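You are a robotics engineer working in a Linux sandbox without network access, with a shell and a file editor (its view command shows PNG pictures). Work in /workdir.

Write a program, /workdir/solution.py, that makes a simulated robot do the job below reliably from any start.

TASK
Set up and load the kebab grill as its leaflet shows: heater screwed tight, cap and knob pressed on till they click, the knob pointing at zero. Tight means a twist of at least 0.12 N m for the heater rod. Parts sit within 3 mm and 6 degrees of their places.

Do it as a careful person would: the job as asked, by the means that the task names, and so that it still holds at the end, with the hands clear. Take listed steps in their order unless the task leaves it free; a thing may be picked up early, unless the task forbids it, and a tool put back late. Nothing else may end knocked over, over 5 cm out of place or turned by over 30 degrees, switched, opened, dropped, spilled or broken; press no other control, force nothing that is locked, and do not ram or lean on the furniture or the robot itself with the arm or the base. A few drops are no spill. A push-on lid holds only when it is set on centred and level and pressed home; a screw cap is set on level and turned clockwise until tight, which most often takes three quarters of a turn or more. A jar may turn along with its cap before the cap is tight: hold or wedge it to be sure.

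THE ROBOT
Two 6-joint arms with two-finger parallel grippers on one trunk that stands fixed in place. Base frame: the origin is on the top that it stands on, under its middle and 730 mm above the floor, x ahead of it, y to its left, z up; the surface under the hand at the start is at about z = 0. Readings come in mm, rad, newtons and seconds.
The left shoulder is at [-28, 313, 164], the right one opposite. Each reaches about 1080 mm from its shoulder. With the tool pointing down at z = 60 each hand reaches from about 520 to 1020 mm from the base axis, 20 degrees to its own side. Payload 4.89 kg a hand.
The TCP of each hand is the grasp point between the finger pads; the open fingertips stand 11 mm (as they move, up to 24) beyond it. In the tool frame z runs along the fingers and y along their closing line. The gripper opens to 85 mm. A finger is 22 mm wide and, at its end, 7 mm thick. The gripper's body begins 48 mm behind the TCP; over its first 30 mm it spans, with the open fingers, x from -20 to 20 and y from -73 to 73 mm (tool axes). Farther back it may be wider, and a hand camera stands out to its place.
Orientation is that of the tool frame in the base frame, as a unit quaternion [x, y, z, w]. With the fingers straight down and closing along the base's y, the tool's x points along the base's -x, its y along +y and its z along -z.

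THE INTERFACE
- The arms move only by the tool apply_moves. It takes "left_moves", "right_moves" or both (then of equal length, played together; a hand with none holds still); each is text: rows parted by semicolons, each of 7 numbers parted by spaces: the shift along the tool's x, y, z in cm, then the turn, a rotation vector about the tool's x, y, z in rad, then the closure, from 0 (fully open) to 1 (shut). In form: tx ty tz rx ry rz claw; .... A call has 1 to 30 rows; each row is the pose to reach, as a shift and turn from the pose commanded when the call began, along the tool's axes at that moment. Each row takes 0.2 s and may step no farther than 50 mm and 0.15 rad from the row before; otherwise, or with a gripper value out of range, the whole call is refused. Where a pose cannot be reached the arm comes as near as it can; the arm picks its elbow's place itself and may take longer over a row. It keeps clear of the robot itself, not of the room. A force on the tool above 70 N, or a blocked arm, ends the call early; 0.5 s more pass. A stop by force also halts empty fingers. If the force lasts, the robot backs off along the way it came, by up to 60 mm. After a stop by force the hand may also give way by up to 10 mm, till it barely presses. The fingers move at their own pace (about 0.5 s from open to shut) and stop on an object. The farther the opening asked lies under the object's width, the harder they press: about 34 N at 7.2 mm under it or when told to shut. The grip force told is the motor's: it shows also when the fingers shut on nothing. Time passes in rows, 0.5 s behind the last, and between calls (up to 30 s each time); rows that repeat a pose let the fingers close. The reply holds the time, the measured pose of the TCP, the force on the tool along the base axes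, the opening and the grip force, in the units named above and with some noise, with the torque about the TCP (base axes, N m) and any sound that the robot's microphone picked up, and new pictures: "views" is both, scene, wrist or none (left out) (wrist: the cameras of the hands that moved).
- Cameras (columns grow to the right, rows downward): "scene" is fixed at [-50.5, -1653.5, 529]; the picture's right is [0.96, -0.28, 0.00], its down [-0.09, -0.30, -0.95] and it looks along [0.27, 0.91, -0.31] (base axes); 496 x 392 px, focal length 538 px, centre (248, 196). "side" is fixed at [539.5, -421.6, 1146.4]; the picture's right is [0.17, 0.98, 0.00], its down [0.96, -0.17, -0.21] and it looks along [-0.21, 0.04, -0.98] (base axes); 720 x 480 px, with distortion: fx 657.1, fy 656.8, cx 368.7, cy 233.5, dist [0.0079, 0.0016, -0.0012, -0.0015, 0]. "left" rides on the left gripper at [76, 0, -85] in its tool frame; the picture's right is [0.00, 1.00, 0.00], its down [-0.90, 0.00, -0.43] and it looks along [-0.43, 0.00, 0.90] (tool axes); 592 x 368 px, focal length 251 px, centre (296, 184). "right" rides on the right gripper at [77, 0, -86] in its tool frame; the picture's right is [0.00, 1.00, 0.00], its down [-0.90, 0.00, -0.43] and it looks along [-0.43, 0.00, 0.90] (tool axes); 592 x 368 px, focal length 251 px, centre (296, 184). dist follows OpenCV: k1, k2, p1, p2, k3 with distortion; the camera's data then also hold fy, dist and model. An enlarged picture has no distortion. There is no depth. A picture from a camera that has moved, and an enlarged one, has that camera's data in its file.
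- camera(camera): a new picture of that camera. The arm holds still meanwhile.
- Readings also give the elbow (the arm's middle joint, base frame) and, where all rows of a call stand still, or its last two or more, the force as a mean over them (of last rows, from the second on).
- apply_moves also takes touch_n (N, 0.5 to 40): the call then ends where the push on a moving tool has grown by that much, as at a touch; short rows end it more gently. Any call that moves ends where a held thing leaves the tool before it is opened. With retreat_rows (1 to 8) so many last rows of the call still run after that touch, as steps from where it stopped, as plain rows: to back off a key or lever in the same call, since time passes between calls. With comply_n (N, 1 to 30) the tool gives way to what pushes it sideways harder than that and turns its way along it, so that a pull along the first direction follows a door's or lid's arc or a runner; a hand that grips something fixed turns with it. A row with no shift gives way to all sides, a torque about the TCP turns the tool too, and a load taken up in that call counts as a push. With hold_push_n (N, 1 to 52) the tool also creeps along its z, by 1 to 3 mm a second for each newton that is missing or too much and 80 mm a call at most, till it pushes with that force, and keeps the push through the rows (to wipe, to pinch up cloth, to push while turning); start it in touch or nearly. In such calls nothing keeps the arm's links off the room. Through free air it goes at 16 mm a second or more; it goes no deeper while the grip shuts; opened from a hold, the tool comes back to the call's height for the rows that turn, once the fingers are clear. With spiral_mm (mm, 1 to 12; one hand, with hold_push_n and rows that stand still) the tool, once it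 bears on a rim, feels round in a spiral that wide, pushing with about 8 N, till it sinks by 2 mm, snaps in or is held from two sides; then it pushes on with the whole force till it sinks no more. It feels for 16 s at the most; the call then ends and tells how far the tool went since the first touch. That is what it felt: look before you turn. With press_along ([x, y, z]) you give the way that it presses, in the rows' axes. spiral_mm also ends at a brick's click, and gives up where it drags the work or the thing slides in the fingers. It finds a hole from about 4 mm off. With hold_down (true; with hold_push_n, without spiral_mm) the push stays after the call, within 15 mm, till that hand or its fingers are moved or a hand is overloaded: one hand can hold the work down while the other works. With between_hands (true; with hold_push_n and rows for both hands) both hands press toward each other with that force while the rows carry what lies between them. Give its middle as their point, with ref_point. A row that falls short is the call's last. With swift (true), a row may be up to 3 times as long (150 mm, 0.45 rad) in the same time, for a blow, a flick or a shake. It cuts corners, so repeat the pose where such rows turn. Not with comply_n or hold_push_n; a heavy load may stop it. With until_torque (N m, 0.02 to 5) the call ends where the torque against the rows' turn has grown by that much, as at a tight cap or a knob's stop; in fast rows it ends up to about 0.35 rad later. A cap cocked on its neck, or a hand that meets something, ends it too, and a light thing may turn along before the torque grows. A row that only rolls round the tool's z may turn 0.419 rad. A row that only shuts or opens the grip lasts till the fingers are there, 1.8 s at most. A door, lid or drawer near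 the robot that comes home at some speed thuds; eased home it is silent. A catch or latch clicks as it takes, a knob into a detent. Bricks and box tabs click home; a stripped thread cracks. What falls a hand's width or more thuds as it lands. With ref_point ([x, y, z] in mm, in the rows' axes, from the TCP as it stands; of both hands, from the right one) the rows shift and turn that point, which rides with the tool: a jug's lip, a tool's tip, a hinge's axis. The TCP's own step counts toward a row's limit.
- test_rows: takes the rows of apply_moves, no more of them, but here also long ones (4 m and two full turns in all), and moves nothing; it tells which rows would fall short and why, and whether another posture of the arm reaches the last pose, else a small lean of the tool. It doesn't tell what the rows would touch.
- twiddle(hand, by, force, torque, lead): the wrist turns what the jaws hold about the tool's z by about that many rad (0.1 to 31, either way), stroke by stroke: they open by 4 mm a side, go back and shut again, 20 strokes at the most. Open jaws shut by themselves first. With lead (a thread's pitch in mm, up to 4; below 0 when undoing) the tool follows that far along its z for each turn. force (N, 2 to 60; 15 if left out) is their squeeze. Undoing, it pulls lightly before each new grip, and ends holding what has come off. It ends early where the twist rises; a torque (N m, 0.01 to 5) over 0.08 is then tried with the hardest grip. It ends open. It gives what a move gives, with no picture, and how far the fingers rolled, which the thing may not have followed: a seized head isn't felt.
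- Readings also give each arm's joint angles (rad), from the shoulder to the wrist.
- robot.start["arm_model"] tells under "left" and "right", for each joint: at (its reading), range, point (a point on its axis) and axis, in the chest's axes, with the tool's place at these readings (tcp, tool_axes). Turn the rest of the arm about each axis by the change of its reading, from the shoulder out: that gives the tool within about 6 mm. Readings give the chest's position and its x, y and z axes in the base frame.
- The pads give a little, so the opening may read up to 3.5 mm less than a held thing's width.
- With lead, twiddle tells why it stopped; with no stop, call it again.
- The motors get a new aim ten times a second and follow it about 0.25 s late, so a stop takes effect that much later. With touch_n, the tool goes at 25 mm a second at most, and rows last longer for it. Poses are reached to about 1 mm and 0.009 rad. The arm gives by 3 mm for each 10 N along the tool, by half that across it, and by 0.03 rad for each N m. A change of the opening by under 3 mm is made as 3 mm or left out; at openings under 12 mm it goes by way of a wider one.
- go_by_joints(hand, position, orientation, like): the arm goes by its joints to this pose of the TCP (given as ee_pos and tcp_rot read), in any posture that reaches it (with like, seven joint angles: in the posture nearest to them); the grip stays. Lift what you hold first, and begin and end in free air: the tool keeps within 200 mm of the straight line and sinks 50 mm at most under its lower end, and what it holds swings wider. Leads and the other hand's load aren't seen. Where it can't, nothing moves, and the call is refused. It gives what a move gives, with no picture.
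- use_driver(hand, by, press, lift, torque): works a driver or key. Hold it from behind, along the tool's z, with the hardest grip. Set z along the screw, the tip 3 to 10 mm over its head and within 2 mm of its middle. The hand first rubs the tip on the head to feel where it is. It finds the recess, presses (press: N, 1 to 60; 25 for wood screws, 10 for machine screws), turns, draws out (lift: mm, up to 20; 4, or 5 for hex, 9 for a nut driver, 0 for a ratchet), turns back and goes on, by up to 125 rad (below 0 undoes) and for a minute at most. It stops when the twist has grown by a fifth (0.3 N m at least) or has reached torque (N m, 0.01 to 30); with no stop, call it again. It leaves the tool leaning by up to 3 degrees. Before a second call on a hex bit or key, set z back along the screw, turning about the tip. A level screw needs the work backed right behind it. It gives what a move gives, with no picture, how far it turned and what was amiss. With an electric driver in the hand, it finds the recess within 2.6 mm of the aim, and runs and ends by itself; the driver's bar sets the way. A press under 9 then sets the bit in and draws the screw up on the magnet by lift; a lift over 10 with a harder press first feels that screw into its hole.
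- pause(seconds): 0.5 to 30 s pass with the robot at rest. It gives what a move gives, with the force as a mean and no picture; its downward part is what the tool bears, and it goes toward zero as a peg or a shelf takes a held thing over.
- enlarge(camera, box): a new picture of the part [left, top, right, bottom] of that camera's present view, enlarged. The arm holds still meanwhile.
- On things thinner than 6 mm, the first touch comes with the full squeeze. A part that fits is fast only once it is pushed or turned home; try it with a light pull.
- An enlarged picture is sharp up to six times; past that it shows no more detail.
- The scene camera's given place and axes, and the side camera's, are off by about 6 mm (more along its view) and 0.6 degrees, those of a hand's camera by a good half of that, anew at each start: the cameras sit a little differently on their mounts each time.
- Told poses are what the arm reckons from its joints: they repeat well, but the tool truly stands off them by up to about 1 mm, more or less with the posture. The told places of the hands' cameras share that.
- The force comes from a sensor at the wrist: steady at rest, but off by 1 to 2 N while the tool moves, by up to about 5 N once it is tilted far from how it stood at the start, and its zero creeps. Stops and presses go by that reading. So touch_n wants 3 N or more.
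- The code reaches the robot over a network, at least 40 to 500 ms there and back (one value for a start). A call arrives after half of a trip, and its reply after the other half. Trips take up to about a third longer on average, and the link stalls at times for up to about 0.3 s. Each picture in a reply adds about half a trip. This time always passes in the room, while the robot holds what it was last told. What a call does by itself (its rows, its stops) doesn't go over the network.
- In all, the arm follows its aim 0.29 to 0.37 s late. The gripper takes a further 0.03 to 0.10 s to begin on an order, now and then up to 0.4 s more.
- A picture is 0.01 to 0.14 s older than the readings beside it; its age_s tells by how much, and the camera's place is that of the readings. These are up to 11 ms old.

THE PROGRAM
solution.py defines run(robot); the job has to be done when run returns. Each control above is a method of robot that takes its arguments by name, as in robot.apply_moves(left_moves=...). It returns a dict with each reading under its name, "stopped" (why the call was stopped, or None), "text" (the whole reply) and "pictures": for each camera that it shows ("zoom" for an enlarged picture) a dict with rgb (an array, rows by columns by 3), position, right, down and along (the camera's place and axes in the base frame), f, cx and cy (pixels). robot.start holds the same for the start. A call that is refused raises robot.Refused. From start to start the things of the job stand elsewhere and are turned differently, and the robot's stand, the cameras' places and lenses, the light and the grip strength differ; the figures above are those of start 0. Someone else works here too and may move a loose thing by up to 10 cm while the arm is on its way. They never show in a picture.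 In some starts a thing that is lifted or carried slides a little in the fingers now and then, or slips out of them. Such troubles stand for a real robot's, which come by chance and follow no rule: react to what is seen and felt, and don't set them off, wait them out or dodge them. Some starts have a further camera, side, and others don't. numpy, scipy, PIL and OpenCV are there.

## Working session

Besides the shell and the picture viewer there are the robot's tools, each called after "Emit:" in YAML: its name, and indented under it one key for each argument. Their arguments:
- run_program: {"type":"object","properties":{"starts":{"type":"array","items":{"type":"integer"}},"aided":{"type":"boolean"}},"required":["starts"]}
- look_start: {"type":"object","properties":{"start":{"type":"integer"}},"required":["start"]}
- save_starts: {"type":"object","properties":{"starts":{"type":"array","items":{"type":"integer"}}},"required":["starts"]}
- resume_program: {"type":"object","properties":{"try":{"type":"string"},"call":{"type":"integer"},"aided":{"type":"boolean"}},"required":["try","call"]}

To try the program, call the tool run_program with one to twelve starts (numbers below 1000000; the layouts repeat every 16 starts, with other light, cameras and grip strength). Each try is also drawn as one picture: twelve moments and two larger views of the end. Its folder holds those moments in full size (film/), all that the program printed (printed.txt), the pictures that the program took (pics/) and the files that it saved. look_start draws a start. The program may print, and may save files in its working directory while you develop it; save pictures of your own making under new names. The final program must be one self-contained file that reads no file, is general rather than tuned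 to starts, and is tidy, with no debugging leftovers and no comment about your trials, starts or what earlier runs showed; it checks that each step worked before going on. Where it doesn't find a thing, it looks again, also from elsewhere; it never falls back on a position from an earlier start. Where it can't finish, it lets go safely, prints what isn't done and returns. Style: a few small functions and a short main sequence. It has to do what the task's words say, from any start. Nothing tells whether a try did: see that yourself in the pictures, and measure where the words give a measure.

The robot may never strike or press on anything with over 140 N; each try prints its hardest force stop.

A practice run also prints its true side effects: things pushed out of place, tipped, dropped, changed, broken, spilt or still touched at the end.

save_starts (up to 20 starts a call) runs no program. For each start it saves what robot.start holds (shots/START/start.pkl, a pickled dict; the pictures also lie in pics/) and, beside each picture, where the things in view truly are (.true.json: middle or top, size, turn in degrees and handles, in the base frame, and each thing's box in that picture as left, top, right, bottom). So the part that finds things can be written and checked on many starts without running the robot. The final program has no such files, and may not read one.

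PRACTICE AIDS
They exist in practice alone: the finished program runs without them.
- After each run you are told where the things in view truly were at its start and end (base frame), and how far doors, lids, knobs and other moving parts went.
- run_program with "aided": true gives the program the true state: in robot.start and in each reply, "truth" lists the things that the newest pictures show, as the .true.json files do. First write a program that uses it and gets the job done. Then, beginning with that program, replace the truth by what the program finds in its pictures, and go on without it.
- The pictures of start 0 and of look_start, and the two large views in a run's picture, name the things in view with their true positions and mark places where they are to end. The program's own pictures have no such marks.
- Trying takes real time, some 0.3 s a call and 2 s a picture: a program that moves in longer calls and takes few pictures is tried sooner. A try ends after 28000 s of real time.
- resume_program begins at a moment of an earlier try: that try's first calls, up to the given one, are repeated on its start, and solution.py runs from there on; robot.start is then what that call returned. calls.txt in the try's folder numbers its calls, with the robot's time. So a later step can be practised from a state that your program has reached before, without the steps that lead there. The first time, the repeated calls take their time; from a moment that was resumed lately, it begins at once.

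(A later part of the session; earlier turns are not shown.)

```bash
cd /workdir; cat src/30_see.py src/35_detect.py
```

```text
# ---------------------------------------------------------------- the parts, and how they look

# Middle and spread of log(red / green), log(blue / green) and log(brightest channel).
COLOURS = {'green': ((-0.55, -0.65, 4.8), (0.3, 0.4, 1.0)), 'purple': ((0.45, 0.33, 5.0), (0.3, 0.2, 1.0)),
           'red': ((0.72, -0.08, 4.8), (0.33, 0.25, 1.0)), 'tan': ((0.16, -0.2, 5.2), (0.15, 0.17, 0.6)),
           'brown': ((0.32, -0.2, 4.7), (0.15, 0.18, 0.6)), 'dark': ((0.0, 0.05, 3.9), (0.17, 0.2, 0.75)),
           'white': ((0.02, -0.03, 5.45), (0.12, 0.16, 0.5)), 'grey': ((-0.07, 0.11, 5.3), (0.16, 0.19, 0.9)),
           'glass': ((-0.06, 0.0, 5.1), (0.18, 0.2, 0.8)), 'steel': ((-0.02, 0.04, 5.35), (0.14, 0.17, 0.8))}


@dataclass
class Piece:
    """A hollow cylinder along a part's z; `edges` weighs its outline."""
    low: float
    high: float
    outer: float
    inner: float = 0
    colour: str = None
    edges: float = 1
    x: float = 0
    y: float = 0


class Kind:
    """A sort of part; a plain one is known by little more than its outline."""

    def __init__(self, name, pieces, clear=False, plain=False):
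        self.name, self.pieces, self.clear, self.plain = name, pieces, clear, plain
        self.table = np.array([(p.x, p.y, p.low, p.high, p.outer, p.inner) for p in pieces])
        self.length, self.radius = self.table[:, 3].max(), self.table[:, 4].max()
        self.middle = shift(self.length / 2 * Z)

    def hides(self, points, eye):
        """Which points lie behind this part as seen from the eye, all in the part's frame."""
        low, high, outer, inner = self.table[:, 2:].T + np.array([[0.3], [-0.3], [-0.3], [0.3]])
        way = (eye - points)[:, None] + 1e-6
        start = points[:, None, :2] - self.table[:, :2]
        ends = np.clip(np.sort([(z - points[:, 2:]) / way[..., 2] for z in (low, high)], 0), 0, 1)
        nearest = np.clip(-dot(start, way[..., :2]) / dot(way[..., :2], way[..., :2]), *ends)
        radii = [norm(start + t[..., None] * way[..., :2], axis=-1) for t in (nearest, *ends)]
        return ((ends[1] > ends[0]) & (radii[0] < outer) & (np.maximum(*radii[1:]) > inner)).any(1) & (not self.clear)

    def marks(self, eye, density):
        """What the eye should see, as rows of a point, an edge's direction there, a weight and a colour's number.

        Edges have numbers below 0. Seen from aside, a plain part has one for each rim and side, as all have to show.
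        """
        rows, aside = [], abs(unit(eye - at(self.middle))[2]) < 0.7
        groups = -1 - np.arange(4) * (self.plain and aside)
        faint = 0.3 if self.clear and not aside else 1

        def add(piece, radius, angle, z, along, weight, number):
            radius, angle, z = (a.ravel() for a in np.broadcast_arrays(radius, angle, z))
            c, s, one = np.cos(angle), np.sin(angle), np.ones(len(z))
            way = (0 * one, 0 * one, one) if along else (-s, c, 0 * one)
            rows.append(np.stack([piece.x + radius * c, piece.y + radius * s, z, *way, weight * one, number * one], 1))

        for p in self.pieces:
            facing = np.arctan2(eye[1] - p.y, eye[0] - p.x)
            grazing = np.arccos(min(1, p.outer / (np.hypot(eye[0] - p.x, eye[1] - p.y) + 1e-6)))
            count = int((p.high - p.low) * density / 3) + 1
            heights = (p.low + (p.high - p.low) * (np.arange(count) + 0.5) / count)[:, None]
            for radius, (z, weight, group) in product((p.outer, p.inner), zip((p.high, p.low), (1, faint), groups)):
                if radius and p.edges:
                    angles = circle(int(7 * density * np.sqrt(radius))) + facing
                    add(p, radius, angles, z, False, p.edges * weight, group)
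            for angle, group in zip((facing - grazing, facing + grazing), groups[2:]):
                if p.edges and grazing > 0.5:
                    add(p, p.outer, angle, heights, True, p.edges * min(1, grazing) * faint, group)
            if p.colour:
                number = list(COLOURS).index(p.colour)
                add(p, p.inner + (p.outer - p.inner) * 0.6, circle(8), np.array([[p.low], [p.high]]), False, 1, number)
                if grazing > 0.7 and abs(unit(eye - p.high * Z)[2]) < 0.85:
                    add(p, p.outer, facing + np.array([-0.5, 0, 0.5]), heights, False, 1, number)
        rows = np.vstack(rows)
        return rows[~self.hides(rows[:, :3], eye)]


PLATE, PEG_TOP, SHAFT_OUT = 50, 76, 142
PEGS = 74 * ring(16)[1::2]
GRILL = Kind('grill', [Piece(0, 48, 108, colour='red'), Piece(48, PLATE, 105.5, colour='grey'),
                       Piece(PLATE, 61.5, 19.5, 9.6), Piece(0, 32, 37, colour='dark', edges=0, x=-SHAFT_OUT),
                       Piece(32, 41.3, 3, x=-SHAFT_OUT)]
             + [Piece(0, 32, 12, edges=0, x=x - SHAFT_OUT, y=y) for x, y in grid([-26, 26], [-26, 26])]
             + [Piece(PLATE, PEG_TOP, 7.5, 5, x=x, y=y) for x, y, _ in PEGS])
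HEATER = Kind('heater', [Piece(0, 16, 9, edges=0), Piece(16, 27.3, 13.6, colour='white'), Piece(27.3, 112, 10.2),
                         Piece(112, 135.2, 12.8, colour='white'), Piece(135.2, 146, 3.9)])
TUBE = Kind('tube', [Piece(0, 136, 23.2, 20.8, 'glass')], clear=True, plain=True)
CAP = Kind('cap', [Piece(0, 4.5, 20, edges=0), Piece(4.5, 6, 25.7, 11.1, 'grey'), Piece(6, 23, 11.1, colour='dark')])
CUP = Kind('cup', [Piece(0, 1, 26, 9.3, 'grey', edges=0), Piece(1, 17.5, 26, 24.7), Piece(1, 12, 9.3, 8.2)])
CAP_LEVEL = 184
READY_GRILL = Kind('grill with cap and cups', GRILL.pieces + [
    replace(piece, low=piece.low + z, high=piece.high + z, x=x, y=y)
    for kind, places in ((CAP, [CAP_LEVEL * Z]), (CUP, PEGS + PLATE * Z))
    for x, y, z in places for piece in kind.pieces])
KNOB = Kind('knob', [Piece(0, 12.3, 13.9, 3, 'grey'), Piece(12.3, 17, 13.9, edges=0),
                     Piece(17, 17.7, 13.2, colour='grey')])
LYING_KNOB = Kind('knob on its side', [Piece(0, 17.4, 13.8, colour='steel', edges=6)], plain=True)
SKEWER = Kind('skewer', [
    Piece(0, 3, 1, edges=0), Piece(3, 35, 1.9), Piece(35, 60.5, 13.5, colour='red', edges=0),
    Piece(60.5, 66.3, 14.6, colour='purple', edges=0.6), Piece(66.3, 84, 12, colour='tan', edges=0),
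    Piece(84, 109, 13.5, colour='red', edges=0), Piece(109, 115, 14.2, colour='green', edges=0.6),
    Piece(115, 133, 11, colour='tan', edges=0), Piece(133, 143, 1.9), Piece(143, 178.5, 7.8, colour='brown')])


@dataclass(eq=False)
class Part:
    """A thing on the table or in a hand; `score` tells how well the pictures bore its pose out."""
    kind: Kind
    T: np.ndarray
    score: float = 0
    placed: bool = False
    tries: int = 0
    clicked_on: bool = False

    @property
    def middle(self):
        return at(self.T @ self.kind.middle)

    @property
    def upright(self):
        return self.T[2, 2] > 0.8

    def solids(self):
        t = self.kind.table
        return np.c_[apply(self.T, t[:, :3]), apply(self.T, t[:, [0, 1, 3]]), t[:, 4]]

    def outline(self):
        """Points around the part's two ends."""
        side = self.kind.radius * X + np.outer([0, self.kind.length], Z)
        return apply(self.T @ turn(Z, circle(8)), side).reshape(-1, 3)

    def spheres(self):
        """Spheres (x, y, z, radius) that about cover the part."""
        length, radius = self.kind.length, min(self.kind.radius, self.kind.length / 2)
        around = (self.kind.radius - radius) * ring(8)
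        heights = np.linspace(0.8 * radius, length - 0.8 * radius, int(length / radius * 0.8))
        centres = np.unique((around + np.outer(heights, Z)[:, None]).reshape(-1, 3), axis=0)
        return np.c_[apply(self.T, centres), np.full(len(centres), radius + 1)]


@lru_cache(96)
def layer(view, number, blur):
    """A view's likeness to a colour, or for number -1 its edges as vectors of twice their angle; last, its validity."""
    if blur:
        return cv2.GaussianBlur(layer(view, number, 0), (0, 0), blur)
    logs = np.log(cv2.GaussianBlur(view.rgb.astype(np.float32), (0, 0), 0.8) + 8)
    if number < 0:
        gx, gy = (cv2.Scharr(logs, -1, *order) / 32 for order in ((1, 0), (0, 1)))
        doubled = np.stack([dot(gx, gx) - dot(gy, gy), 2 * dot(gx, gy)], -1) / 3
        size = norm(doubled, axis=-1, keepdims=True) ** 0.5 + 1e-6
        image = doubled / (size * (size + 0.04))
    else:
        middle, spread = np.float32(list(COLOURS.values())[number])
        shade = np.dstack([logs[..., ::2] - logs[..., 1:2], np.maximum.reduce(cv2.split(logs))])
        image = np.exp(-((shade - middle) / spread) ** 2 @ np.float32([0.5] * 3))
    return np.dstack([image, np.ones_like(view.hidden)]) * (1 - view.hidden[..., None])


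class Match:
    """Tells how well the views bear out poses near a part's own; `blur` is the tolerance in mm."""

    def __init__(self, part, views, blur, others=(), density=1.0):
        self.terms, self.density, self.lines = [], density, [np.zeros((1, 6))]
        kind = LYING_KNOB if part.kind is KNOB and abs(part.T[2, 2]) < 0.6 else part.kind
        for view in (v for v in views if v.depth(part.middle) > 20):
            marks = kind.marks(apply(inv(part.T), at(view.T)[None])[0], density)
            for other in others:
                if segment_distance(other.middle[None], part.middle, at(view.T))[0] < 150:
                    local = apply(inv(other.T), np.vstack([apply(part.T, marks[:, :3]), at(view.T)]))
                    marks = marks[~other.kind.hides(local[:-1], local[-1])]
            points, ways = apply(part.T, marks[:, :3]), marks[:, 3:6] @ part.T[:3, :3].T
            self.lines.append(np.c_[points, unit(np.cross(ways, points - at(view.T)))][marks[:, 7] < 0])
            sigma = 1.5 ** round(np.log(max(blur * view.f / view.depth(part.middle), 0.6)) / np.log(1.5))
            u, v = unit(view.project(points + ways) - view.project(points)).T
            doubled = np.c_[v * v - u * u, -2 * u * v] * np.sqrt(1 + sigma ** 2 / 4)
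            for number in np.unique(marks[:, 7]).astype(int):
                k = marks[:, 7] == number
                gains = doubled[k] if number < 0 else 1
                self.terms.append((view, layer(view, max(number, -1), sigma), number, marks[k], gains))

    def __call__(self, poses):
        sums = {}
        for view, image, number, marks, gains in self.terms:
            values = sample(image, view.project(apply(poses, marks[:, :3])))
            sums[number] = sums.get(number, 0) + np.stack([dot(values[..., :-1], gains), values[..., -1]]) @ marks[:, 6]
        means = {number: s[0] / (s[1] + (20 if number < 0 else 2) * self.density) for number, s in sums.items()}
        edges = [np.logaddexp(0, 40 * mean) / 40 for number, mean in means.items() if number < 0]
        colours = [mean for number, mean in means.items() if number >= 0] or [0.5]
        return np.prod(edges, 0) ** (1 / len(edges)) * (0.3 + np.mean(colours, 0)) if edges else np.zeros(len(poses))

    def stiffness(self, frame):
        """How far the edges move in the views, squared, for small shifts and turns along a frame's axes."""
        lines = np.vstack(self.lines)
        across = lines[:, 3:] @ frame[:3, :3]
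        moves = np.c_[across, np.cross(apply(inv(frame), lines[:, :3]), across)]
        return moves.T @ moves / len(moves)


def refine(part, views, reach, swing, others=(), free=(1, 1, 1, 1, 1, 0), frame=None, rounds=4, sharp=0.35):
    """Fits a part to the views, from up to `reach` mm and `swing` rad off, along the free axes of a frame."""
    frame = part.T @ part.kind.middle if frame is None else frame
    scale, mean = np.multiply(free, [reach] * 3 + [swing] * 3), np.zeros(6)

    def poses(steps):
        return frame @ shift(steps[..., :3] * scale[:3]) @ turn(steps[..., 3:] * scale[3:]) @ inv(frame) @ part.T

    for k, blur in enumerate(np.geomspace(max(reach / 3, 0.6), sharp, rounds)):
        match = Match(Part(part.kind, poses(mean)), views, blur, others)
        stiffness = match.stiffness(frame) * np.outer(scale, scale) / (blur * (1 if k else 2)) ** 2
        spread = np.linalg.cholesky(inv(stiffness + 2 * np.eye(6)))
        for _ in range(4):
            steps = np.vstack([mean, mean + rng.normal(size=(80 if k else 160, 6)) @ spread.T])
            best = steps[np.argsort(0.003 * dot(steps, steps) - match(poses(steps)))[:10]]
            spread = np.linalg.cholesky(0.5 * (best - mean).T @ (best - mean) / len(best) + 0.3 * spread @ spread.T)
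            mean = best.mean(0)
    fitted = Part(part.kind, poses(mean))
    fitted.score = Match(fitted, views, sharp, others)(fitted.T[None])[0]
    return fitted


def views_of(point, views, most=4):
    """The views that show a point most nearly head on."""
    shown = [v for v in views if v.depth(point) > 0 and sample(v.hidden, v.project(point[None]), 1)[0] == 0]
    return sorted(shown, key=lambda v: norm(point - at(v.T)) / np.sqrt(v.f))[:most]


def search(kind, attitudes, spots, views, count, step=3.0):
    """The most likely poses of a kind, among these attitudes at the table's spots."""
    found = []
    tiles = np.floor(spots[:, :2] / 90)
    for tile in np.unique(tiles, axis=0):
        places = spots[(tiles == tile).all(1)]
        near = views_of(places.mean(0) + at(attitudes[0] @ kind.middle) * Z, views, 4)
        for attitude in attitudes if len(near) >= min(len(views), 2) else ():
            poses = shift(places) @ attitude
            scores = Match(Part(kind, shift(places.mean(0)) @ attitude), near, step * 0.55, density=0.5)(poses)
            found += [Part(kind, poses[k], scores[k]) for k in np.argsort(-scores)[:12]]
    return distinct(found, max(kind.radius, 15))[:count]


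def distinct(parts, gap):
    """The best of each group of parts that lie within a gap of each other."""
    kept, middles = [], np.zeros((0, 3))
    for part in sorted(parts, key=lambda p: -p.score):
        if (norm(middles - part.middle, axis=1) > gap).all():
            kept, middles = kept + [part], np.vstack([middles, part.middle])
    return kept


def mount_error(views, grill):
    """How a hand's camera sits on its mount, from where its views show the grill's pegs."""
    marks = PEGS + PEG_TOP * Z
    fits = [refine(grill, [view], 12, 0.04, free=np.ones(6), rounds=7) for view in views]
    seen = [(view, apply(inv(view.T) @ fit.T, marks)) for view, fit in zip(views, fits) if fit.score > 0.25]
    if len(seen) < 4:
        raise Trouble('the grill did not show well enough to calibrate on')

    def misses(p):
        pegs = apply(grill.T @ shift(p[6:8] @ [X, Y]) @ turn(Z, p[8] / 100), marks)
        cameras = [view.told @ shift(p[:3]) @ turn(p[3:6] / 600) for view, _ in seen]
        sights = [unit(apply(inv(camera), pegs)) - unit(local) for camera, (_, local) in zip(cameras, seen)]
        return np.r_[300 * np.ravel(sights), p[:6] / 8]

    p = least_squares(misses, np.zeros(9), loss='soft_l1', f_scale=0.5).x
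    return shift(p[:3]) @ turn(p[3:6] / 600)


# How many there are of each kind, and the least score that counts as seeing one, in the order of their claims.
STOCK = {CAP: (1, 0.36), HEATER: (1, 0.3), KNOB: (1, 0.35), CUP: (8, 0.27), TUBE: (1, 0.2), SKEWER: (8, 0.15)}


def lying(kind, count):
    return shift(kind.radius * Z) @ turn(Z, circle(count)) @ turn(Y, np.pi / 2) @ inv(kind.middle)


def attitudes_of(kind):
    """The ways in which a kind may rest, in groups from the most likely on."""
    standing, over = [np.eye(4)], [shift(kind.length * Z) @ DOWN]
    if kind is SKEWER:
        pitch, yaw = grid([0, 0.35], circle(24)).T
        return [turn(Z, yaw) @ turn(Y, np.pi / 2 - pitch) @ shift(-112 * Z)]
    return {HEATER: [standing, lying(kind, 32)], TUBE: [standing, lying(kind, 36)[:18]],
            KNOB: [standing, lying(kind, 16)[:8], over], CAP: [standing, over], CUP: [standing, over]}[kind]


def spots_for(kind, views, box):
    """Where to search in a box (two corners), and how far apart; a skewer is searched for by its green ring."""
    step = 5 if kind is TUBE else 3
    spots = grid(*(np.arange(*ends, step) for ends in np.transpose(box)), [15, 35, 55] if kind is SKEWER else [5])
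    if kind is not SKEWER:
        return spots, step
    green = sum(sample(layer(view, 0, 0.6), view.project(spots))[:, 0] > 0.27 for view in views)
    return spots[green >= 2], step


def overlap(part, others):
    pairs = [pair for other in others for pair in ((part, other), (other, part))]
    return any(cylinder_distance(a.middle[None], b.solids())[0] < 4 for a, b in pairs)


def examine(part, views, known):
    """A rough find, fitted closely; a cap counts for nothing where a cup, which looks much like it, fits better."""
    views = views_of(part.middle, views)
    fit = refine(part, views, 9, 0.25 if part.kind in (SKEWER, CUP) else 0.08, known)
    if part.kind is CAP and refine(Part(CUP, fit.T), views, 9, 0.08, known).score > 1.15 * fit.score:
        fit.score = 0
    return fit


def detect(kind, views, box, known, wanted, credit):
    """Up to `wanted` parts of a kind that the views show within a box, besides the known things.

    Skewers get a second round, for those that lie under others."""
    for view in views:
        view.hide([part for part in known if kind in (TUBE, KNOB) and part.kind is not GRILL])
    spots, step = spots_for(kind, views, box)
    found, fits = [], []
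    for attitudes in attitudes_of(kind) * (1 + (kind is SKEWER)) if len(spots) else ():
        sure = [part for part in found if part.score > 1.25 * STOCK[kind][1]]
        if len(sure) < wanted:
            rough = [p for p in search(kind, attitudes, spots, views, 100, step) if not overlap(p, known + sure)]
            for part in sorted(rough, key=lambda p: -p.score * credit(p))[:3 * wanted + 5]:
                fits.append(examine(part, views, known + sure))
                fits[-1].score *= credit(fits[-1])
            found = []
            for part in sorted(fits, key=lambda p: -p.score):
                if part.score > STOCK[kind][1] and not overlap(part, known + found):
                    found.append(part)
    for view in views:
        view.hide(())
    return found[:wanted]


def mark_angle(T, views):
    """The direction of the red mark on a knob at T, about its z; None if no mark shows."""
    plan = grid(*[np.arange(-10.4, 10.5, 0.2)] * 2)
    plan = plan[norm(plan, axis=1) < 10.5]
    face = apply(T, np.c_[plan, np.full(len(plan), KNOB.length + 1)])
    ways = []
    for view in (view for view in views if unit(at(view.T) - face[0]) @ axis_of(T) > 0.3):
        logs = np.log(sample(view.rgb, view.project(face)) + 8.0)
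        red = logs[:, 0] - logs[:, 1] - np.median(logs[:, 0] - logs[:, 1])
        mark = plan[red > max(0.3, np.percentile(red, 98) / 2)]
        if 300 < len(mark) < 1300:
            way = np.linalg.eigh(np.cov(mark.T))[1][:, 1]
            ways.append(way * np.sign(way @ mark.mean(0)))
    return np.arctan2(*np.sum(ways, 0)[::-1]) if ways else None
```

```bash
cd /workdir; cat src/40_arm.py src/50_world.py src/55_survey.py
```

```text
# ---------------------------------------------------------------- the room and the arms

class Relief:
    """Heights over a grid of cells, and the distance from them."""

    def __init__(self, heights, corner, cell, reach):
        self.heights, self.corner, self.cell = heights, np.r_[corner, 0], cell
        levels = np.arange(0, heights.max() + reach + cell, cell)
        flat = np.stack([cv2.distanceTransform(np.uint8(heights < z), cv2.DIST_L2, 5) for z in levels])
        flat = np.minimum(flat, reach / cell + 1) ** 2
        squared = flat.copy()
        for k in range(1, int(reach / cell) + 1):
            np.minimum(squared[k:], flat[:-k] + k * k, out=squared[k:])
        self.field = np.moveaxis((np.sqrt(squared) - 0.5) * cell, 0, -1)
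        self.reach = reach

    def distance(self, points):
        cells = np.moveaxis((points - self.corner) / self.cell, -1, 0)
        distance = ndimage.map_coordinates(self.field, cells, order=1, cval=self.reach)
        return np.where(distance < self.reach - self.cell, distance, 1e3)

    def height(self, points):
        cells = np.moveaxis((points - self.corner)[..., :2] / self.cell, -1, 0)
        return ndimage.map_coordinates(self.heights, cells, order=0, cval=1e3)


class Arm:
    """One arm: its state, its camera, and its moves; `grasp` is the held part's pose in the tool's frame."""

    def __init__(self, world, side):
        self.world, self.side = world, side
        self.mount = np.eye(4)
        self.held, self.grasp, self.width = None, np.eye(4), 0
        self.closure, self.strength, self.failed = 0.0, 50, []
        self.base = SHOULDER * MIRROR[side]

    def read(self, name):
        return np.array(self.world.readings[f'{self.side}_{name}'])

    @property
    def T(self):
        return pose(Rotation.from_quat(self.read('tcp_rot')).as_matrix(), self.read('ee_pos'))

    @property
    def q(self):
        return np.delete(self.read('joint angles'), 2)

    @property
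    def other(self):
        return next(arm for arm in self.world.arms if arm is not self)

    @contextmanager
    def trying(self, tool):
        """Keeps a tool pose in mind as one to be avoided, if what is done there ends in trouble."""
        self.failed.append(tool)
        yield
        self.failed.pop()

    def spheres(self):
        centres, radii, _ = link_spheres(skeleton(self.side, self.q)[0])
        hand = hand_spheres(self.read('opening'))
        foot = [(*self.base[:2], z, 74) for z in (0, 50, 100, 164)]
        return np.vstack([foot, np.c_[centres, radii + 4], np.c_[apply(self.T, hand[:, :3]), hand[:, 3]]])

    def cylinders(self, q):
        links, tool = skeleton(self.side, q)
        links.append((at(tool) - 110 * axis_of(tool), at(tool) - 10 * axis_of(tool), 100))
        links[2:] = [(a, b, r + 35) for a, b, r in links[2:]]
        return np.array([cylinder(a - 0.6 * r * unit(b - a), b + 0.6 * r * unit(b - a), r) for a, b, r in links])

    def yaw_towards(self, point):
        x, y, _ = (point - self.base) * MIRROR[self.side]
        return np.arctan2(y, x)

    def yaw_range(self, yaw, solids):
        """How far the shoulder can turn either way from a yaw before it meets one of the solids."""
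        q = np.outer(np.arange(-2.9, 2.9, 0.05), np.eye(6)[0])
        centres, radii, numbers = link_spheres(skeleton(self.side, q)[0])
        blocked = q[(cylinder_distance(centres, solids) - radii)[:, numbers == 1].min(1) < 5, 0]
        return blocked[blocked < yaw].max(initial=-3), blocked[blocked >= yaw].min(initial=3)

    def resting(self):
        """Joint angles that keep the arm up, with its shoulder turned off the table as far as there is room."""
        yaws = 1.5, 1.1, 0.7, 0.3, -0.1, -0.9, -1.3, -2.2
        options = np.array([[yaw, -0.4, 0.9, 0.5, np.pi / 2, yaw] for yaw in yaws])
        low, high = self.yaw_range(self.q[0], self.world.solids())
        room = self.clearance(options, self.world.obstacles(self, np.zeros((0, 7))), 85)
        return options[np.argmax(np.minimum(room, 10) + 1e4 * ((low < options[:, 0]) & (options[:, 0] < high)))]

    def rest(self):
        if np.abs(self.q - self.resting()).max() > 0.1:
            self.travel(self.resting())

    def gaps(self, q, distance, opening=None):
        """How far the spheres of arm, hand and load keep from the robot and from `distance`, and their radii.

        With an opening given, the hand counts as empty."""
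        hand = hand_spheres(self.read('opening') if opening is None else opening)
        load = Part(self.held.kind, self.grasp).spheres() if self.held and opening is None else np.zeros((0, 4))
        load[:, 3] += 0.08 * norm(load[:, :3], axis=1)
        links, tool = skeleton(self.side, q)
        centres, radii, numbers = link_spheres(links)
        centres = np.concatenate([centres, apply(tool, hand[:, :3]), apply(tool, load[:, :3])], 1)
        radii, numbers = np.r_[radii, hand[:, 3], load[:, 3]], np.r_[numbers, [8] * len(hand), [9] * len(load)]
        gaps, own = distance(centres), numbers < 9
        gaps = np.minimum(gaps, np.where(own & (numbers >= 4), cylinder_distance(centres, FEET), np.inf))
        for k, first, keep_out in ((0, 4, 8), (1, 5, 20), (2, 5, 20), (4, 7, 0)):
            a, b, r = links[k]
            from_link = segment_distance(centres, a, b) - r - keep_out * own
            gaps = np.minimum(gaps, np.where(numbers >= first, from_link, np.inf))
        head = (at(tool) - TOOL * axis_of(tool) - self.base) * MIRROR[self.side]
        gaps[:, 3] = np.minimum(gaps[:, 3], head[:, 0] * np.cos(q[:, 0]) + head[:, 1] * np.sin(q[:, 0]) + 20)
        return gaps - radii - np.clip(radii / 6 - 1, 0, 5), radii

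    def clearance(self, q, distance, opening=None):
        q = np.reshape(q, (-1, 6))
        return np.where(np.isfinite(q).all(1), self.gaps(np.nan_to_num(q), distance, opening)[0].min(1), -1e3)

    def move(self, targets, **options):
        """Plays tool poses as rows; the grip stays as self.closure says."""
        steps = inv(self.T) @ np.asarray(targets)
        return self.play(np.c_[at(steps) / 10, rotvec(steps)], **options)

    def play(self, rows, **options):
        text = ';'.join(' '.join(f'{v:.4f}' for v in (*row, self.closure)) for row in rows)
        return self.world.call('apply_moves', **{f'{self.side}_moves': text}, **options)

    def follow(self, path, speed=32):
        """Goes along a path of joint angles, easing in and out."""
        for start, end in zip(path, path[1:]):
            tools = skeleton(self.side, np.linspace(start, end, 40))[1]
            steps = inv(tools[:-1]) @ tools[1:]
            pace = max(norm(at(steps), axis=1).max() / speed, norm(rotvec(steps), axis=1).max() / 0.12)
            count = int(39 * max(pace, np.abs(end - start).max() / 39 / 0.14)) + 3
            weights = np.minimum(np.minimum(np.arange(count) + 1, np.arange(count, 0, -1)) / 2.5, 1)
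            tools = skeleton(self.side, start + (end - start) * (np.cumsum(weights) / weights.sum())[:, None])[1]
            for rows in np.array_split(tools, (count + 29) // 30):
                reply = self.move(rows)
                if reply['stopped'] or norm(at(self.T) - at(rows[-1])) > 12:
                    raise Trouble(f"the {self.side} arm was held up: {reply['stopped']}")

    def route(self, goal, distance, margin):
        """A path of joint angles to the goal that keeps clear: straight, over the top, or by two random trees."""
        start = self.q
        ends = [np.minimum(gaps, max(gaps.min(), 2)) - 1 for gaps in self.gaps(np.array([start, goal]), distance)[0]]

        def free(a, b):
            if np.isnan(b).any():
                return False
            q = np.linspace(a, b, int(np.abs(b - a) @ (700, 700, 600, 400, 400, 200) / 15) + 2)
            near = [gaps + 50 * np.abs(q - end).max(1, keepdims=True) for gaps, end in zip(ends, (start, goal))]
            least = np.minimum(margin, np.minimum(*near))
            return all((self.gaps(q[k::4], distance)[0] >= least[k::4]).all() for k in range(min(4, len(q))))

        trees = [[(start,)], [(goal,)]]
        for tree, rise in product(trees, (50, 110, 180)):
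            q = joints_for(self.side, shift(rise * Z) @ skeleton(self.side, tree[0][0])[1])
            tree += [tree[-1] + (q,)] if free(tree[-1][-1], q) else []
        pairs = sorted(product(*trees), key=lambda pair: len(pair[0]) + len(pair[1]))
        path = next((a + b[::-1] for a, b in pairs if free(a[-1], b[-1])), None)
        for k in range(1200):
            if path:
                break
            grown, other = trees[k % 2], trees[1 - k % 2]
            aim = np.clip(start + (goal - start) * rng.random() + rng.normal(size=6) * (0.4 + k / 600), *LIMITS.T)
            branch = min(grown, key=lambda b: norm(b[-1] - aim))
            q = branch[-1] + (aim - branch[-1]) * min(1, rng.uniform(0.15, 0.8) / norm(aim - branch[-1]))
            if free(branch[-1], q):
                grown.append(branch + (q,))
                meeting = min(other, key=lambda b: norm(b[-1] - q))
                if free(q, meeting[-1]):
                    path = (grown[-1] + meeting[::-1])[::-1 if k % 2 else 1]
        if not path:
            return None
        short = [0]
        while short[-1] < len(path) - 1:
            i = short[-1]
            short.append(next(j for j in range(len(path) - 1, i, -1) if j == i + 1 or free(path[i], path[j])))
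        return [path[i] for i in short]

    def travel(self, goal):
        distance = self.world.obstacles(self, self.other.cylinders(self.other.q))
        path = np.isfinite(goal).all() and (self.route(goal, distance, 12) or self.route(goal, distance, 3))
        if not path:
            raise Trouble(f'no free way for the {self.side} arm')
        self.follow(path)

    def glide(self, target, step=20, **options):
        """Moves the tool in a straight line."""
        whole = inv(self.T) @ target
        count = int(max(norm(at(whole)) / step, norm(rotvec(whole)) / 0.08)) + 1
        share = np.linspace(0, 1, min(count, 30) + 1)[1:, None]
        return self.play(share * np.r_[at(whole) / 10, rotvec(whole)], **options)

    def grip(self, opening):
        closure, self.closure = self.closure, float(np.clip(1 - opening / 85, 0, 1))
        if closure != self.closure:
            self.play(np.zeros((1, 6)))

    def close_on(self, width, force):
        """Shuts the grip on a thing in stages, so that the fingers meet it slowly."""
        for opening in (width + 5, width + 1.7):
            if self.read('opening') > opening + 2.5:
                self.grip(opening)
        self.grip(width - 7.2 * force / self.strength)
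        self.width = width

    def holding(self):
        """The held part, where it is now."""
        return Part(self.held.kind, self.T @ self.grasp)

    def photo(self, points=None, least=0):
        """A view from the hand's camera: all of it, or enlarged around some points, to a field at least so wide."""
        self.world.call('pause', seconds=0.5)
        if points is None:
            picture = self.world.call('camera', camera=self.side)['pictures'][self.side]
        else:
            wide = self.world.wide[self.side]
            local = apply(inv(self.T @ CAMERA @ self.mount), np.reshape(points, (-1, 3)))
            size = np.array(wide['rgb'].shape[1::-1])
            pixels = np.clip((wide['cx'], wide['cy']) + wide['f'] * local[:, :2] / np.maximum(local[:, 2:], 1), 0, size)
            share = max(*(np.ptp(pixels, axis=0) / size * 1.15), least * wide['f'] / local[:, 2].mean() / size[0])
            half = size * np.clip(share, 1 / 6, 1) / 2
            centre = np.clip((pixels.min(0) + pixels.max(0)) / 2, half, size - half)
            box = np.r_[centre - half, centre + half].round().astype(int).tolist()
            picture = self.world.call('enlarge', camera=self.side, box=box)['pictures']['zoom']
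        return View(picture, self, self.world.robot_spheres())


class World:
    """The robot, and all that it knows of the table: the parts, the room's relief, and the finer one of the ground."""
    CORNER, SIZE, UNSEEN, BOARD = np.array([-300, -1500]), np.array([1100, 2600]), 300, 10

    def __init__(self, robot):
        self.robot, self.readings = robot, dict(robot.start)
        self.wide = dict(robot.start['pictures'])
        self.left, self.right = self.arms = [Arm(self, 'left'), Arm(self, 'right')]
        self.grill, self.parts, self.lost, self.mirages = None, [], [], []
        self.searches, self.clicked = 0, False
        self.bounds, self.sill = np.array([[-420, -1300], [720, 560]], float), np.zeros((0, 7))
        self.grounds = np.full((3, *self.SIZE // 4), np.nan, np.float32)
        self.scan([])

    def call(self, name, **arguments):
        try:
            reply = getattr(self.robot, name)(**arguments)
        except self.robot.Refused as refusal:
            raise Trouble(f'{name} was refused: {refusal}')
        self.readings.update(reply)
        self.clicked |= any(sound in reply.get('heard', '') for sound in ('snap', 'click'))
        return reply

    def all(self, kind):
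        return [part for part in self.parts if part.kind is kind]

    def loose(self, kind):
        return [part for part in self.all(kind) if not part.placed]

    def missing(self, kind):
        return STOCK[kind][0] - len(self.all(kind))

    def besides(self, part):
        return [other for other in self.parts if other is not part]

    def lose(self, part):
        """Strikes off a part that is no longer where it was thought to be."""
        self.parts.remove(part)
        self.lost.append(part)

    def solids(self):
        standing = [part for part in self.parts if all(part is not arm.held for arm in self.arms)]
        return np.vstack([MAST, self.sill] + [part.solids() for part in standing])

    def robot_spheres(self):
        mast = [(*(c[:3] + (c[3:6] - c[:3]) * t), c[6] + 3) for c in MAST[:3]
                for t in np.linspace(0, 1, int(norm(c[3:6] - c[:3]) / 25))]
        return np.vstack([mast] + [arm.spheres() for arm in self.arms])

    def unknown(self, points, gap):
        """Which points lie on none of the known parts."""
        result = np.ones(len(points), bool)
        for part in self.parts:
            near = np.flatnonzero(norm(points - part.middle, axis=1) < part.kind.length / 2 + 2 * part.kind.radius + 40)
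            result[near] &= cylinder_distance(points[near], part.solids()) > gap * (1 + part.kind.clear)
        return result

    def scan(self, pairs):
        """Maps the table from pairs of high views; a point counts if more pairs bear it out than see through it."""
        scans = [(a, levelled(stereo(a, b, middle, 0.4 * a.depth(middle), a.depth(middle) + 80)))
                 for a, b, middle in pairs]
        self.points = np.vstack([np.zeros((0, 3))] + [off_robot(surface[::3], view) for view, surface in scans])
        self.votes = sum((agreement(self.points, *scan) for scan in scans), np.zeros(len(self.points)))
        self.map_room()

    def map_room(self):
        """Builds the reliefs of all that is not a known part, less high specks; what no view has reached is high."""
        self.points[~self.unknown(self.points, 14), 2] = 0
        cells = self.SIZE // 10
        heights = height_map(self.points[self.votes >= 2], self.CORNER, cells, 10, 0.75, 3)
        places = self.CORNER + 10 * grid(*map(np.arange, cells)).reshape(*cells, 2)
        self.seen = ndimage.binary_fill_holes(ndimage.binary_closing(np.isfinite(heights), iterations=2))
        far = np.min([norm(places - arm.base[:2], axis=-1) for arm in self.arms], 0) > 300
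        heights = ndimage.grey_opening(np.nan_to_num(heights), 2)
        patches = ndimage.label(heights > 70)[0]
        heights[(np.bincount(patches.ravel())[patches] < 10) & (heights > 180)] = 0
        heights[~self.seen & far & (places[..., 0] > 250)] = self.UNSEEN
        lowest, median, highest = np.sort(self.grounds, 0)
        self.ground = np.where(np.isnan(highest), lowest, median)
        close = ndimage.map_coordinates(np.isfinite(self.ground), np.indices(cells) * 2.5, order=0)
        self.room = Relief(np.where(heights > np.where(close, 70, 20), heights, -1), self.CORNER, 10, 100)
        ground = np.minimum(np.nan_to_num(self.ground), 80)
        self.floor = Relief(np.select([ground < 5.5, ground < 17], [-1, self.BOARD], ground), self.CORNER, 4, 24)

    def see_through(self, a, b, middle):
        """Gives the surface that two more views show, and takes votes from the room's points in front of it."""
        surface = stereo(a, b, middle, 0.5 * a.depth(middle), (a.depth(middle) + middle[2]) * 1.2)
        tall = self.points[:, 2] > 15
        self.votes[tall] += 2 * np.minimum(agreement(self.points[tall], a, surface), 0)
        return off_robot(surface[::2], a)

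    def scan_closely(self, a, b, middle):
        """Takes the ground's heights around a point from two close views; the last three such scans of a spot count.

        Doubtful points of the room that float high above this ground are struck off."""
        surface = self.see_through(a, b, middle)
        off_grill = cylinder_distance(surface * (1, 1, 0), self.grill.solids()) > 8
        bare = surface[self.unknown(surface, 6) & off_grill]
        shown, heights = (height_map(points, self.CORNER, self.ground.shape, 4, 0.4, 4) for points in (surface, bare))
        below = ndimage.map_coordinates(shown, (self.points[:, :2] - self.CORNER).T / 4, order=0, cval=np.nan)
        self.votes[(self.votes == 2) & (self.points[:, 2] > below + 150)] = 0
        nearest = ndimage.distance_transform_edt(np.isnan(heights), return_distances=False, return_indices=True)
        around = np.minimum(ndimage.minimum_filter(heights[tuple(nearest)], 7), self.BOARD)
        filled = np.where(np.isnan(heights), around, heights)
        shown = ndimage.binary_fill_holes(ndimage.binary_closing(np.isfinite(shown), iterations=3))
        newest = [ndimage.median_filter(filled, 3), *self.grounds[:2]]
        self.grounds = np.where(ndimage.binary_erosion(shown, iterations=2), np.float32(newest), self.grounds)
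        self.map_room()

    def doubt_ground(self, part):
        """Forgets the bumps in the ground right beside a part, as the wood's grain can feign them."""
        places = grid(*map(np.arange, self.ground.shape), [0]) * 4 + np.r_[self.CORNER, part.middle[2]]
        near = cylinder_distance(places, part.solids()).reshape(self.ground.shape) < 25
        self.grounds[:, near] = 0
        self.map_room()

    def scanned(self, points):
        """Which points lie over ground that has been seen from close by."""
        cells = np.moveaxis((points[..., :2] - self.CORNER) / 4, -1, 0)
        return ndimage.map_coordinates(np.isfinite(self.ground), cells, order=0)

    def obstacles(self, arm, other=None):
        """The distance function of all that an arm has to keep clear of; the other arm rests unless it is given."""
        solids = np.vstack([self.solids(), arm.other.cylinders(arm.other.resting()) if other is None else other])
        low = solids[:, [2, 5]].max(1) + solids[:, 6] < 200

        def distance(points):
            inside = np.minimum(points[..., :2] - self.bounds[0], self.bounds[1] - points[..., :2]).min(-1)
            heights, near = points[..., 2], points[..., 2] < 290
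            gaps = np.min([inside, heights, cylinder_distance(points, solids[~low]), self.room.distance(points)], 0)
            low_gaps = cylinder_distance(points[near], solids[low]), self.floor.distance(points[near])
            gaps[near] = np.min([gaps[near], *low_gaps], 0)
            return gaps
        return distance

    def credit(self, part):
        """How far a sighting is to be trusted: less so among tall things, upside down, or where others proved false."""
        if sum(overlap(part, [mirage]) for mirage in self.mirages if mirage.kind is part.kind) > 1:
            return 0
        crowded = (self.room.height(part.middle + (part.kind.radius + 25) * ring(24)) > 60).mean() > 0.35
        return 0.5 if crowded else 0.8 if part.T[2, 2] < -0.8 else 1

    def take_stock(self, kinds, views, box):
        for kind in kinds:
            self.parts += detect(kind, views, box, self.parts, self.missing(kind), self.credit)
            self.map_room()

    def stations(self, arm, middle, distance, base, wish):
        """Pairs of joint angles from which an arm's camera sees a point, with their costs."""
        angles = grid(rad([0, 18, 36]), circle(8), circle(12))
        angles = angles[(angles[:, 0] > 0) | (angles[:, 1] == 0)]
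        sights = turn(Z, angles[:, 1]) @ turn(Y, angles[:, 0]) @ turn(Z, angles[:, 2] - angles[:, 1]) @ DOWN
        tools = [shift(middle) @ sights @ shift([s * base / 2, 0, -distance]) @ turn(X, -rad(11)) @ inv(CAMERA)
                 for s in (-1, 1)]
        q = joints_for(arm.side, np.stack(tools, 1))
        cost = wish(sights) + 0.5 * np.abs(q[:, 0] - arm.q) @ (1, 1, 1, 0.5, 0.5, 0.3)
        low, high = arm.yaw_range(arm.q[0], self.solids())
        usable = (np.abs(q[:, 0] - q[:, 1]).max(1) < 0.7) & (low < q[:, 0, 0]) & (q[:, 0, 0] < high)
        return [(cost[k], arm, q[k]) for k in np.flatnonzero(usable)]

    def look(self, middle, distance, widths, arms=None, base=60, wish=lambda sights: 12 * (1 + sights[:, 2, 2])):
        """Views of a point from a hand's camera, from one place or from two that lie `base` apart."""
        arms = arms or self.arms
        clear = {arm: self.obstacles(arm) for arm in arms}
        options = [(cost + more / 30, arm, q) for arm in arms for more in (0, 70, 160)
                   for cost, arm, q in self.stations(arm, middle, distance + more, base, wish)]
        for _, arm, q in sorted(options, key=lambda option: option[0]):
            if self.in_sight(arm, q, middle) and arm.clearance(q, clear[arm], 85).min() > 12:
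                break
        else:
            raise Trouble('no place to look from')
        if len(self.parts) > 1:
            arm.other.rest()
        arm.travel(q[0])
        arm.grip(85)
        views = [arm.photo(middle, width) if width else arm.photo() for width in widths]
        if base:
            arm.follow([arm.q, q[1]])
            views += [arm.photo(middle, width) if width else arm.photo() for width in widths]
        return views

    def in_sight(self, arm, q, middle):
        """Whether neither the robot nor a tall part stands between a point and an arm's camera at these joints."""
        links, tools = skeleton(arm.side, q)
        line = middle + (at(tools @ CAMERA)[:, None] - middle) * np.linspace(0.2, 0.9, 12)[:, None]
        tall = [part.solids() for part in self.parts
                if part.upright and part.kind.length > 100 and norm((part.middle - middle)[:2]) > 20]
        solids = np.vstack([MAST, arm.other.cylinders(arm.other.resting())] + tall)
        gaps = [cylinder_distance(line, solids)] + [segment_distance(line, a, b) - r for a, b, r in links[:6]]
        return np.min(gaps) > 12

    def fence_in(self):
        """Bounds the arms' room by the walls and the window sill, which show too poorly to be mapped."""
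        x, y, _ = at(self.grill.T)
        self.bounds[1] = x + 345, max(y + 900, 540)
        self.sill = cylinder((x + 355, y - 1500, 255), (x + 355, y + 1500, 255), 60)[None]

    def grill_kind(self):
        """What the grill looks like by now."""
        return READY_GRILL if sum(cup.placed for cup in self.all(CUP)) == len(PEGS) else GRILL

    def move_grill(self, T):
        """Notes the grill's new pose, for it and for what sits on it."""
        change = T @ inv(self.grill.T)
        for part in self.parts:
            part.T = change @ part.T if part.placed else part.T


def off_robot(points, view):
    """The points that do not lie on the robot as it stood for a view."""
    for *centre, radius in view.robot[view.robot[:, 2] - view.robot[:, 3] < World.UNSEEN]:
        points = points[norm(points - centre, axis=1) > radius + 15]
    return points[points[:, 2] > -15]


# ---------------------------------------------------------------- taking stock

def best_grill(views, spots, attitudes, others=(), kind=GRILL):
    rough = [Part(kind, part.T) for view in views for part in search(GRILL, attitudes, spots, [view], 2, 8)]
    fits = [refine(part, views, 12, 0.08, others, (1, 1, 0, 0, 0, 1), rounds=5) for part in rough]
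    return max(fits, key=lambda fit: fit.score)


def find_grill(world, yaws):
    """Finds the grill from high above, with the shoulders at these yaws, or at others if need be."""
    for more in (0, 0.4, -0.4):
        for arm, yaw in zip(world.arms, np.add(yaws, more)):
            arm.travel(np.array([yaw, 0.05, 0.9, 0.95, np.pi / 2, yaw]))
        views = [arm.photo() for arm in world.arms]
        spots = grid(np.arange(200, 560, 8), np.arange(-800, 400, 8), [0])
        world.grill = best_grill(views, spots, [np.eye(4)])
        if world.grill.score > 0.14:
            world.grill.placed = True
            world.parts = [world.grill]
            world.fence_in()
            return
    raise Trouble('the grill was not found')


def check_grill(world, turns=(0,)):
    """Looks whether the grill has been moved, or turned by one of these angles."""
    T = world.grill.T
    views = world.look(at(T) + PLATE * Z, 380, [520], base=0)
    spots = at(T) + grid(*[np.arange(-112, 113, 8)] * 2, [0])
    fit = best_grill(views, spots, pose(T[:3, :3]) @ turn(Z, turns), world.besides(world.grill), world.grill_kind())
    note('grill', fit.score, at(fit.T) - at(T), np.degrees(rotvec(inv(T) @ fit.T))[2])
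    if fit.score > 0.25 and norm(at(fit.T) - at(T)) + 100 * norm(rotvec(inv(T) @ fit.T)) > 3:
        world.move_grill(fit.T)


def calibrate(world, arm):
    """Finds how an arm's camera sits on its mount, from views of the grill from all round."""
    views, middle = [], at(world.grill.T) + PLATE * Z
    for k in range(5):
        wanted = turn(Z, 2.5 * k) @ turn(Y, rad(20)) @ turn(Z, -1.25 * k) @ DOWN
        views += world.look(middle, 230 + 110 * (k % 2), [390], [arm], 0,
                            lambda sights: 12 * norm(rotvec(inv(wanted) @ sights), axis=1))
    arm.mount = mount_error(views, world.grill)
    return views


def usual_box(world, kind):
    """Where a kind is likely to lie: the skewers right of the grill, the other parts left of it."""
    y = world.grill.middle[1]
    return [(0, y - 600), (640, y + 200)] if kind is SKEWER else [(-40, y + 40), (690, y + 620)]


def survey(world, yaws):
    """Maps the table, calibrates both cameras and takes stock of all parts but the tube; gives the table's views."""
    find_grill(world, yaws)
    pairs, y = [], world.grill.middle[1]
    for offset in (390, 130, -130, -390):
        arm = world.left if offset > 0 and y < -300 else world.right
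        if arm is world.right:
            world.left.rest()
        middle = np.array([330, y + offset, 0])
        views = world.look(middle, 560, [None, 780], [arm], 70,
                           lambda sights: 12 * (1 + sights[:, 2, 2]) + 8 * (1 - abs(sights[:, 0, 0])))
        pairs += [(*views[::2], middle), (*views[1::2], middle)]
    views = [view for pair in pairs for view in pair[:2]]
    world.scan(pairs)
    world.take_stock(list(STOCK)[:-1], views, usual_box(world, CUP))
    close = calibrate(world, world.right) + calibrate(world, world.left)
    for view in views + close:
        view.T = view.told @ getattr(world, view.side).mount
    world.grill.T = refine(world.grill, close, 10, 0.05, free=(1, 1, 0, 0, 0, 1), rounds=6).T
    world.parts = [world.grill]
    world.scan(pairs)
    for kind in (kind for kind in STOCK if kind is not TUBE):
        world.take_stock([kind], views, usual_box(world, kind))
    return views
```

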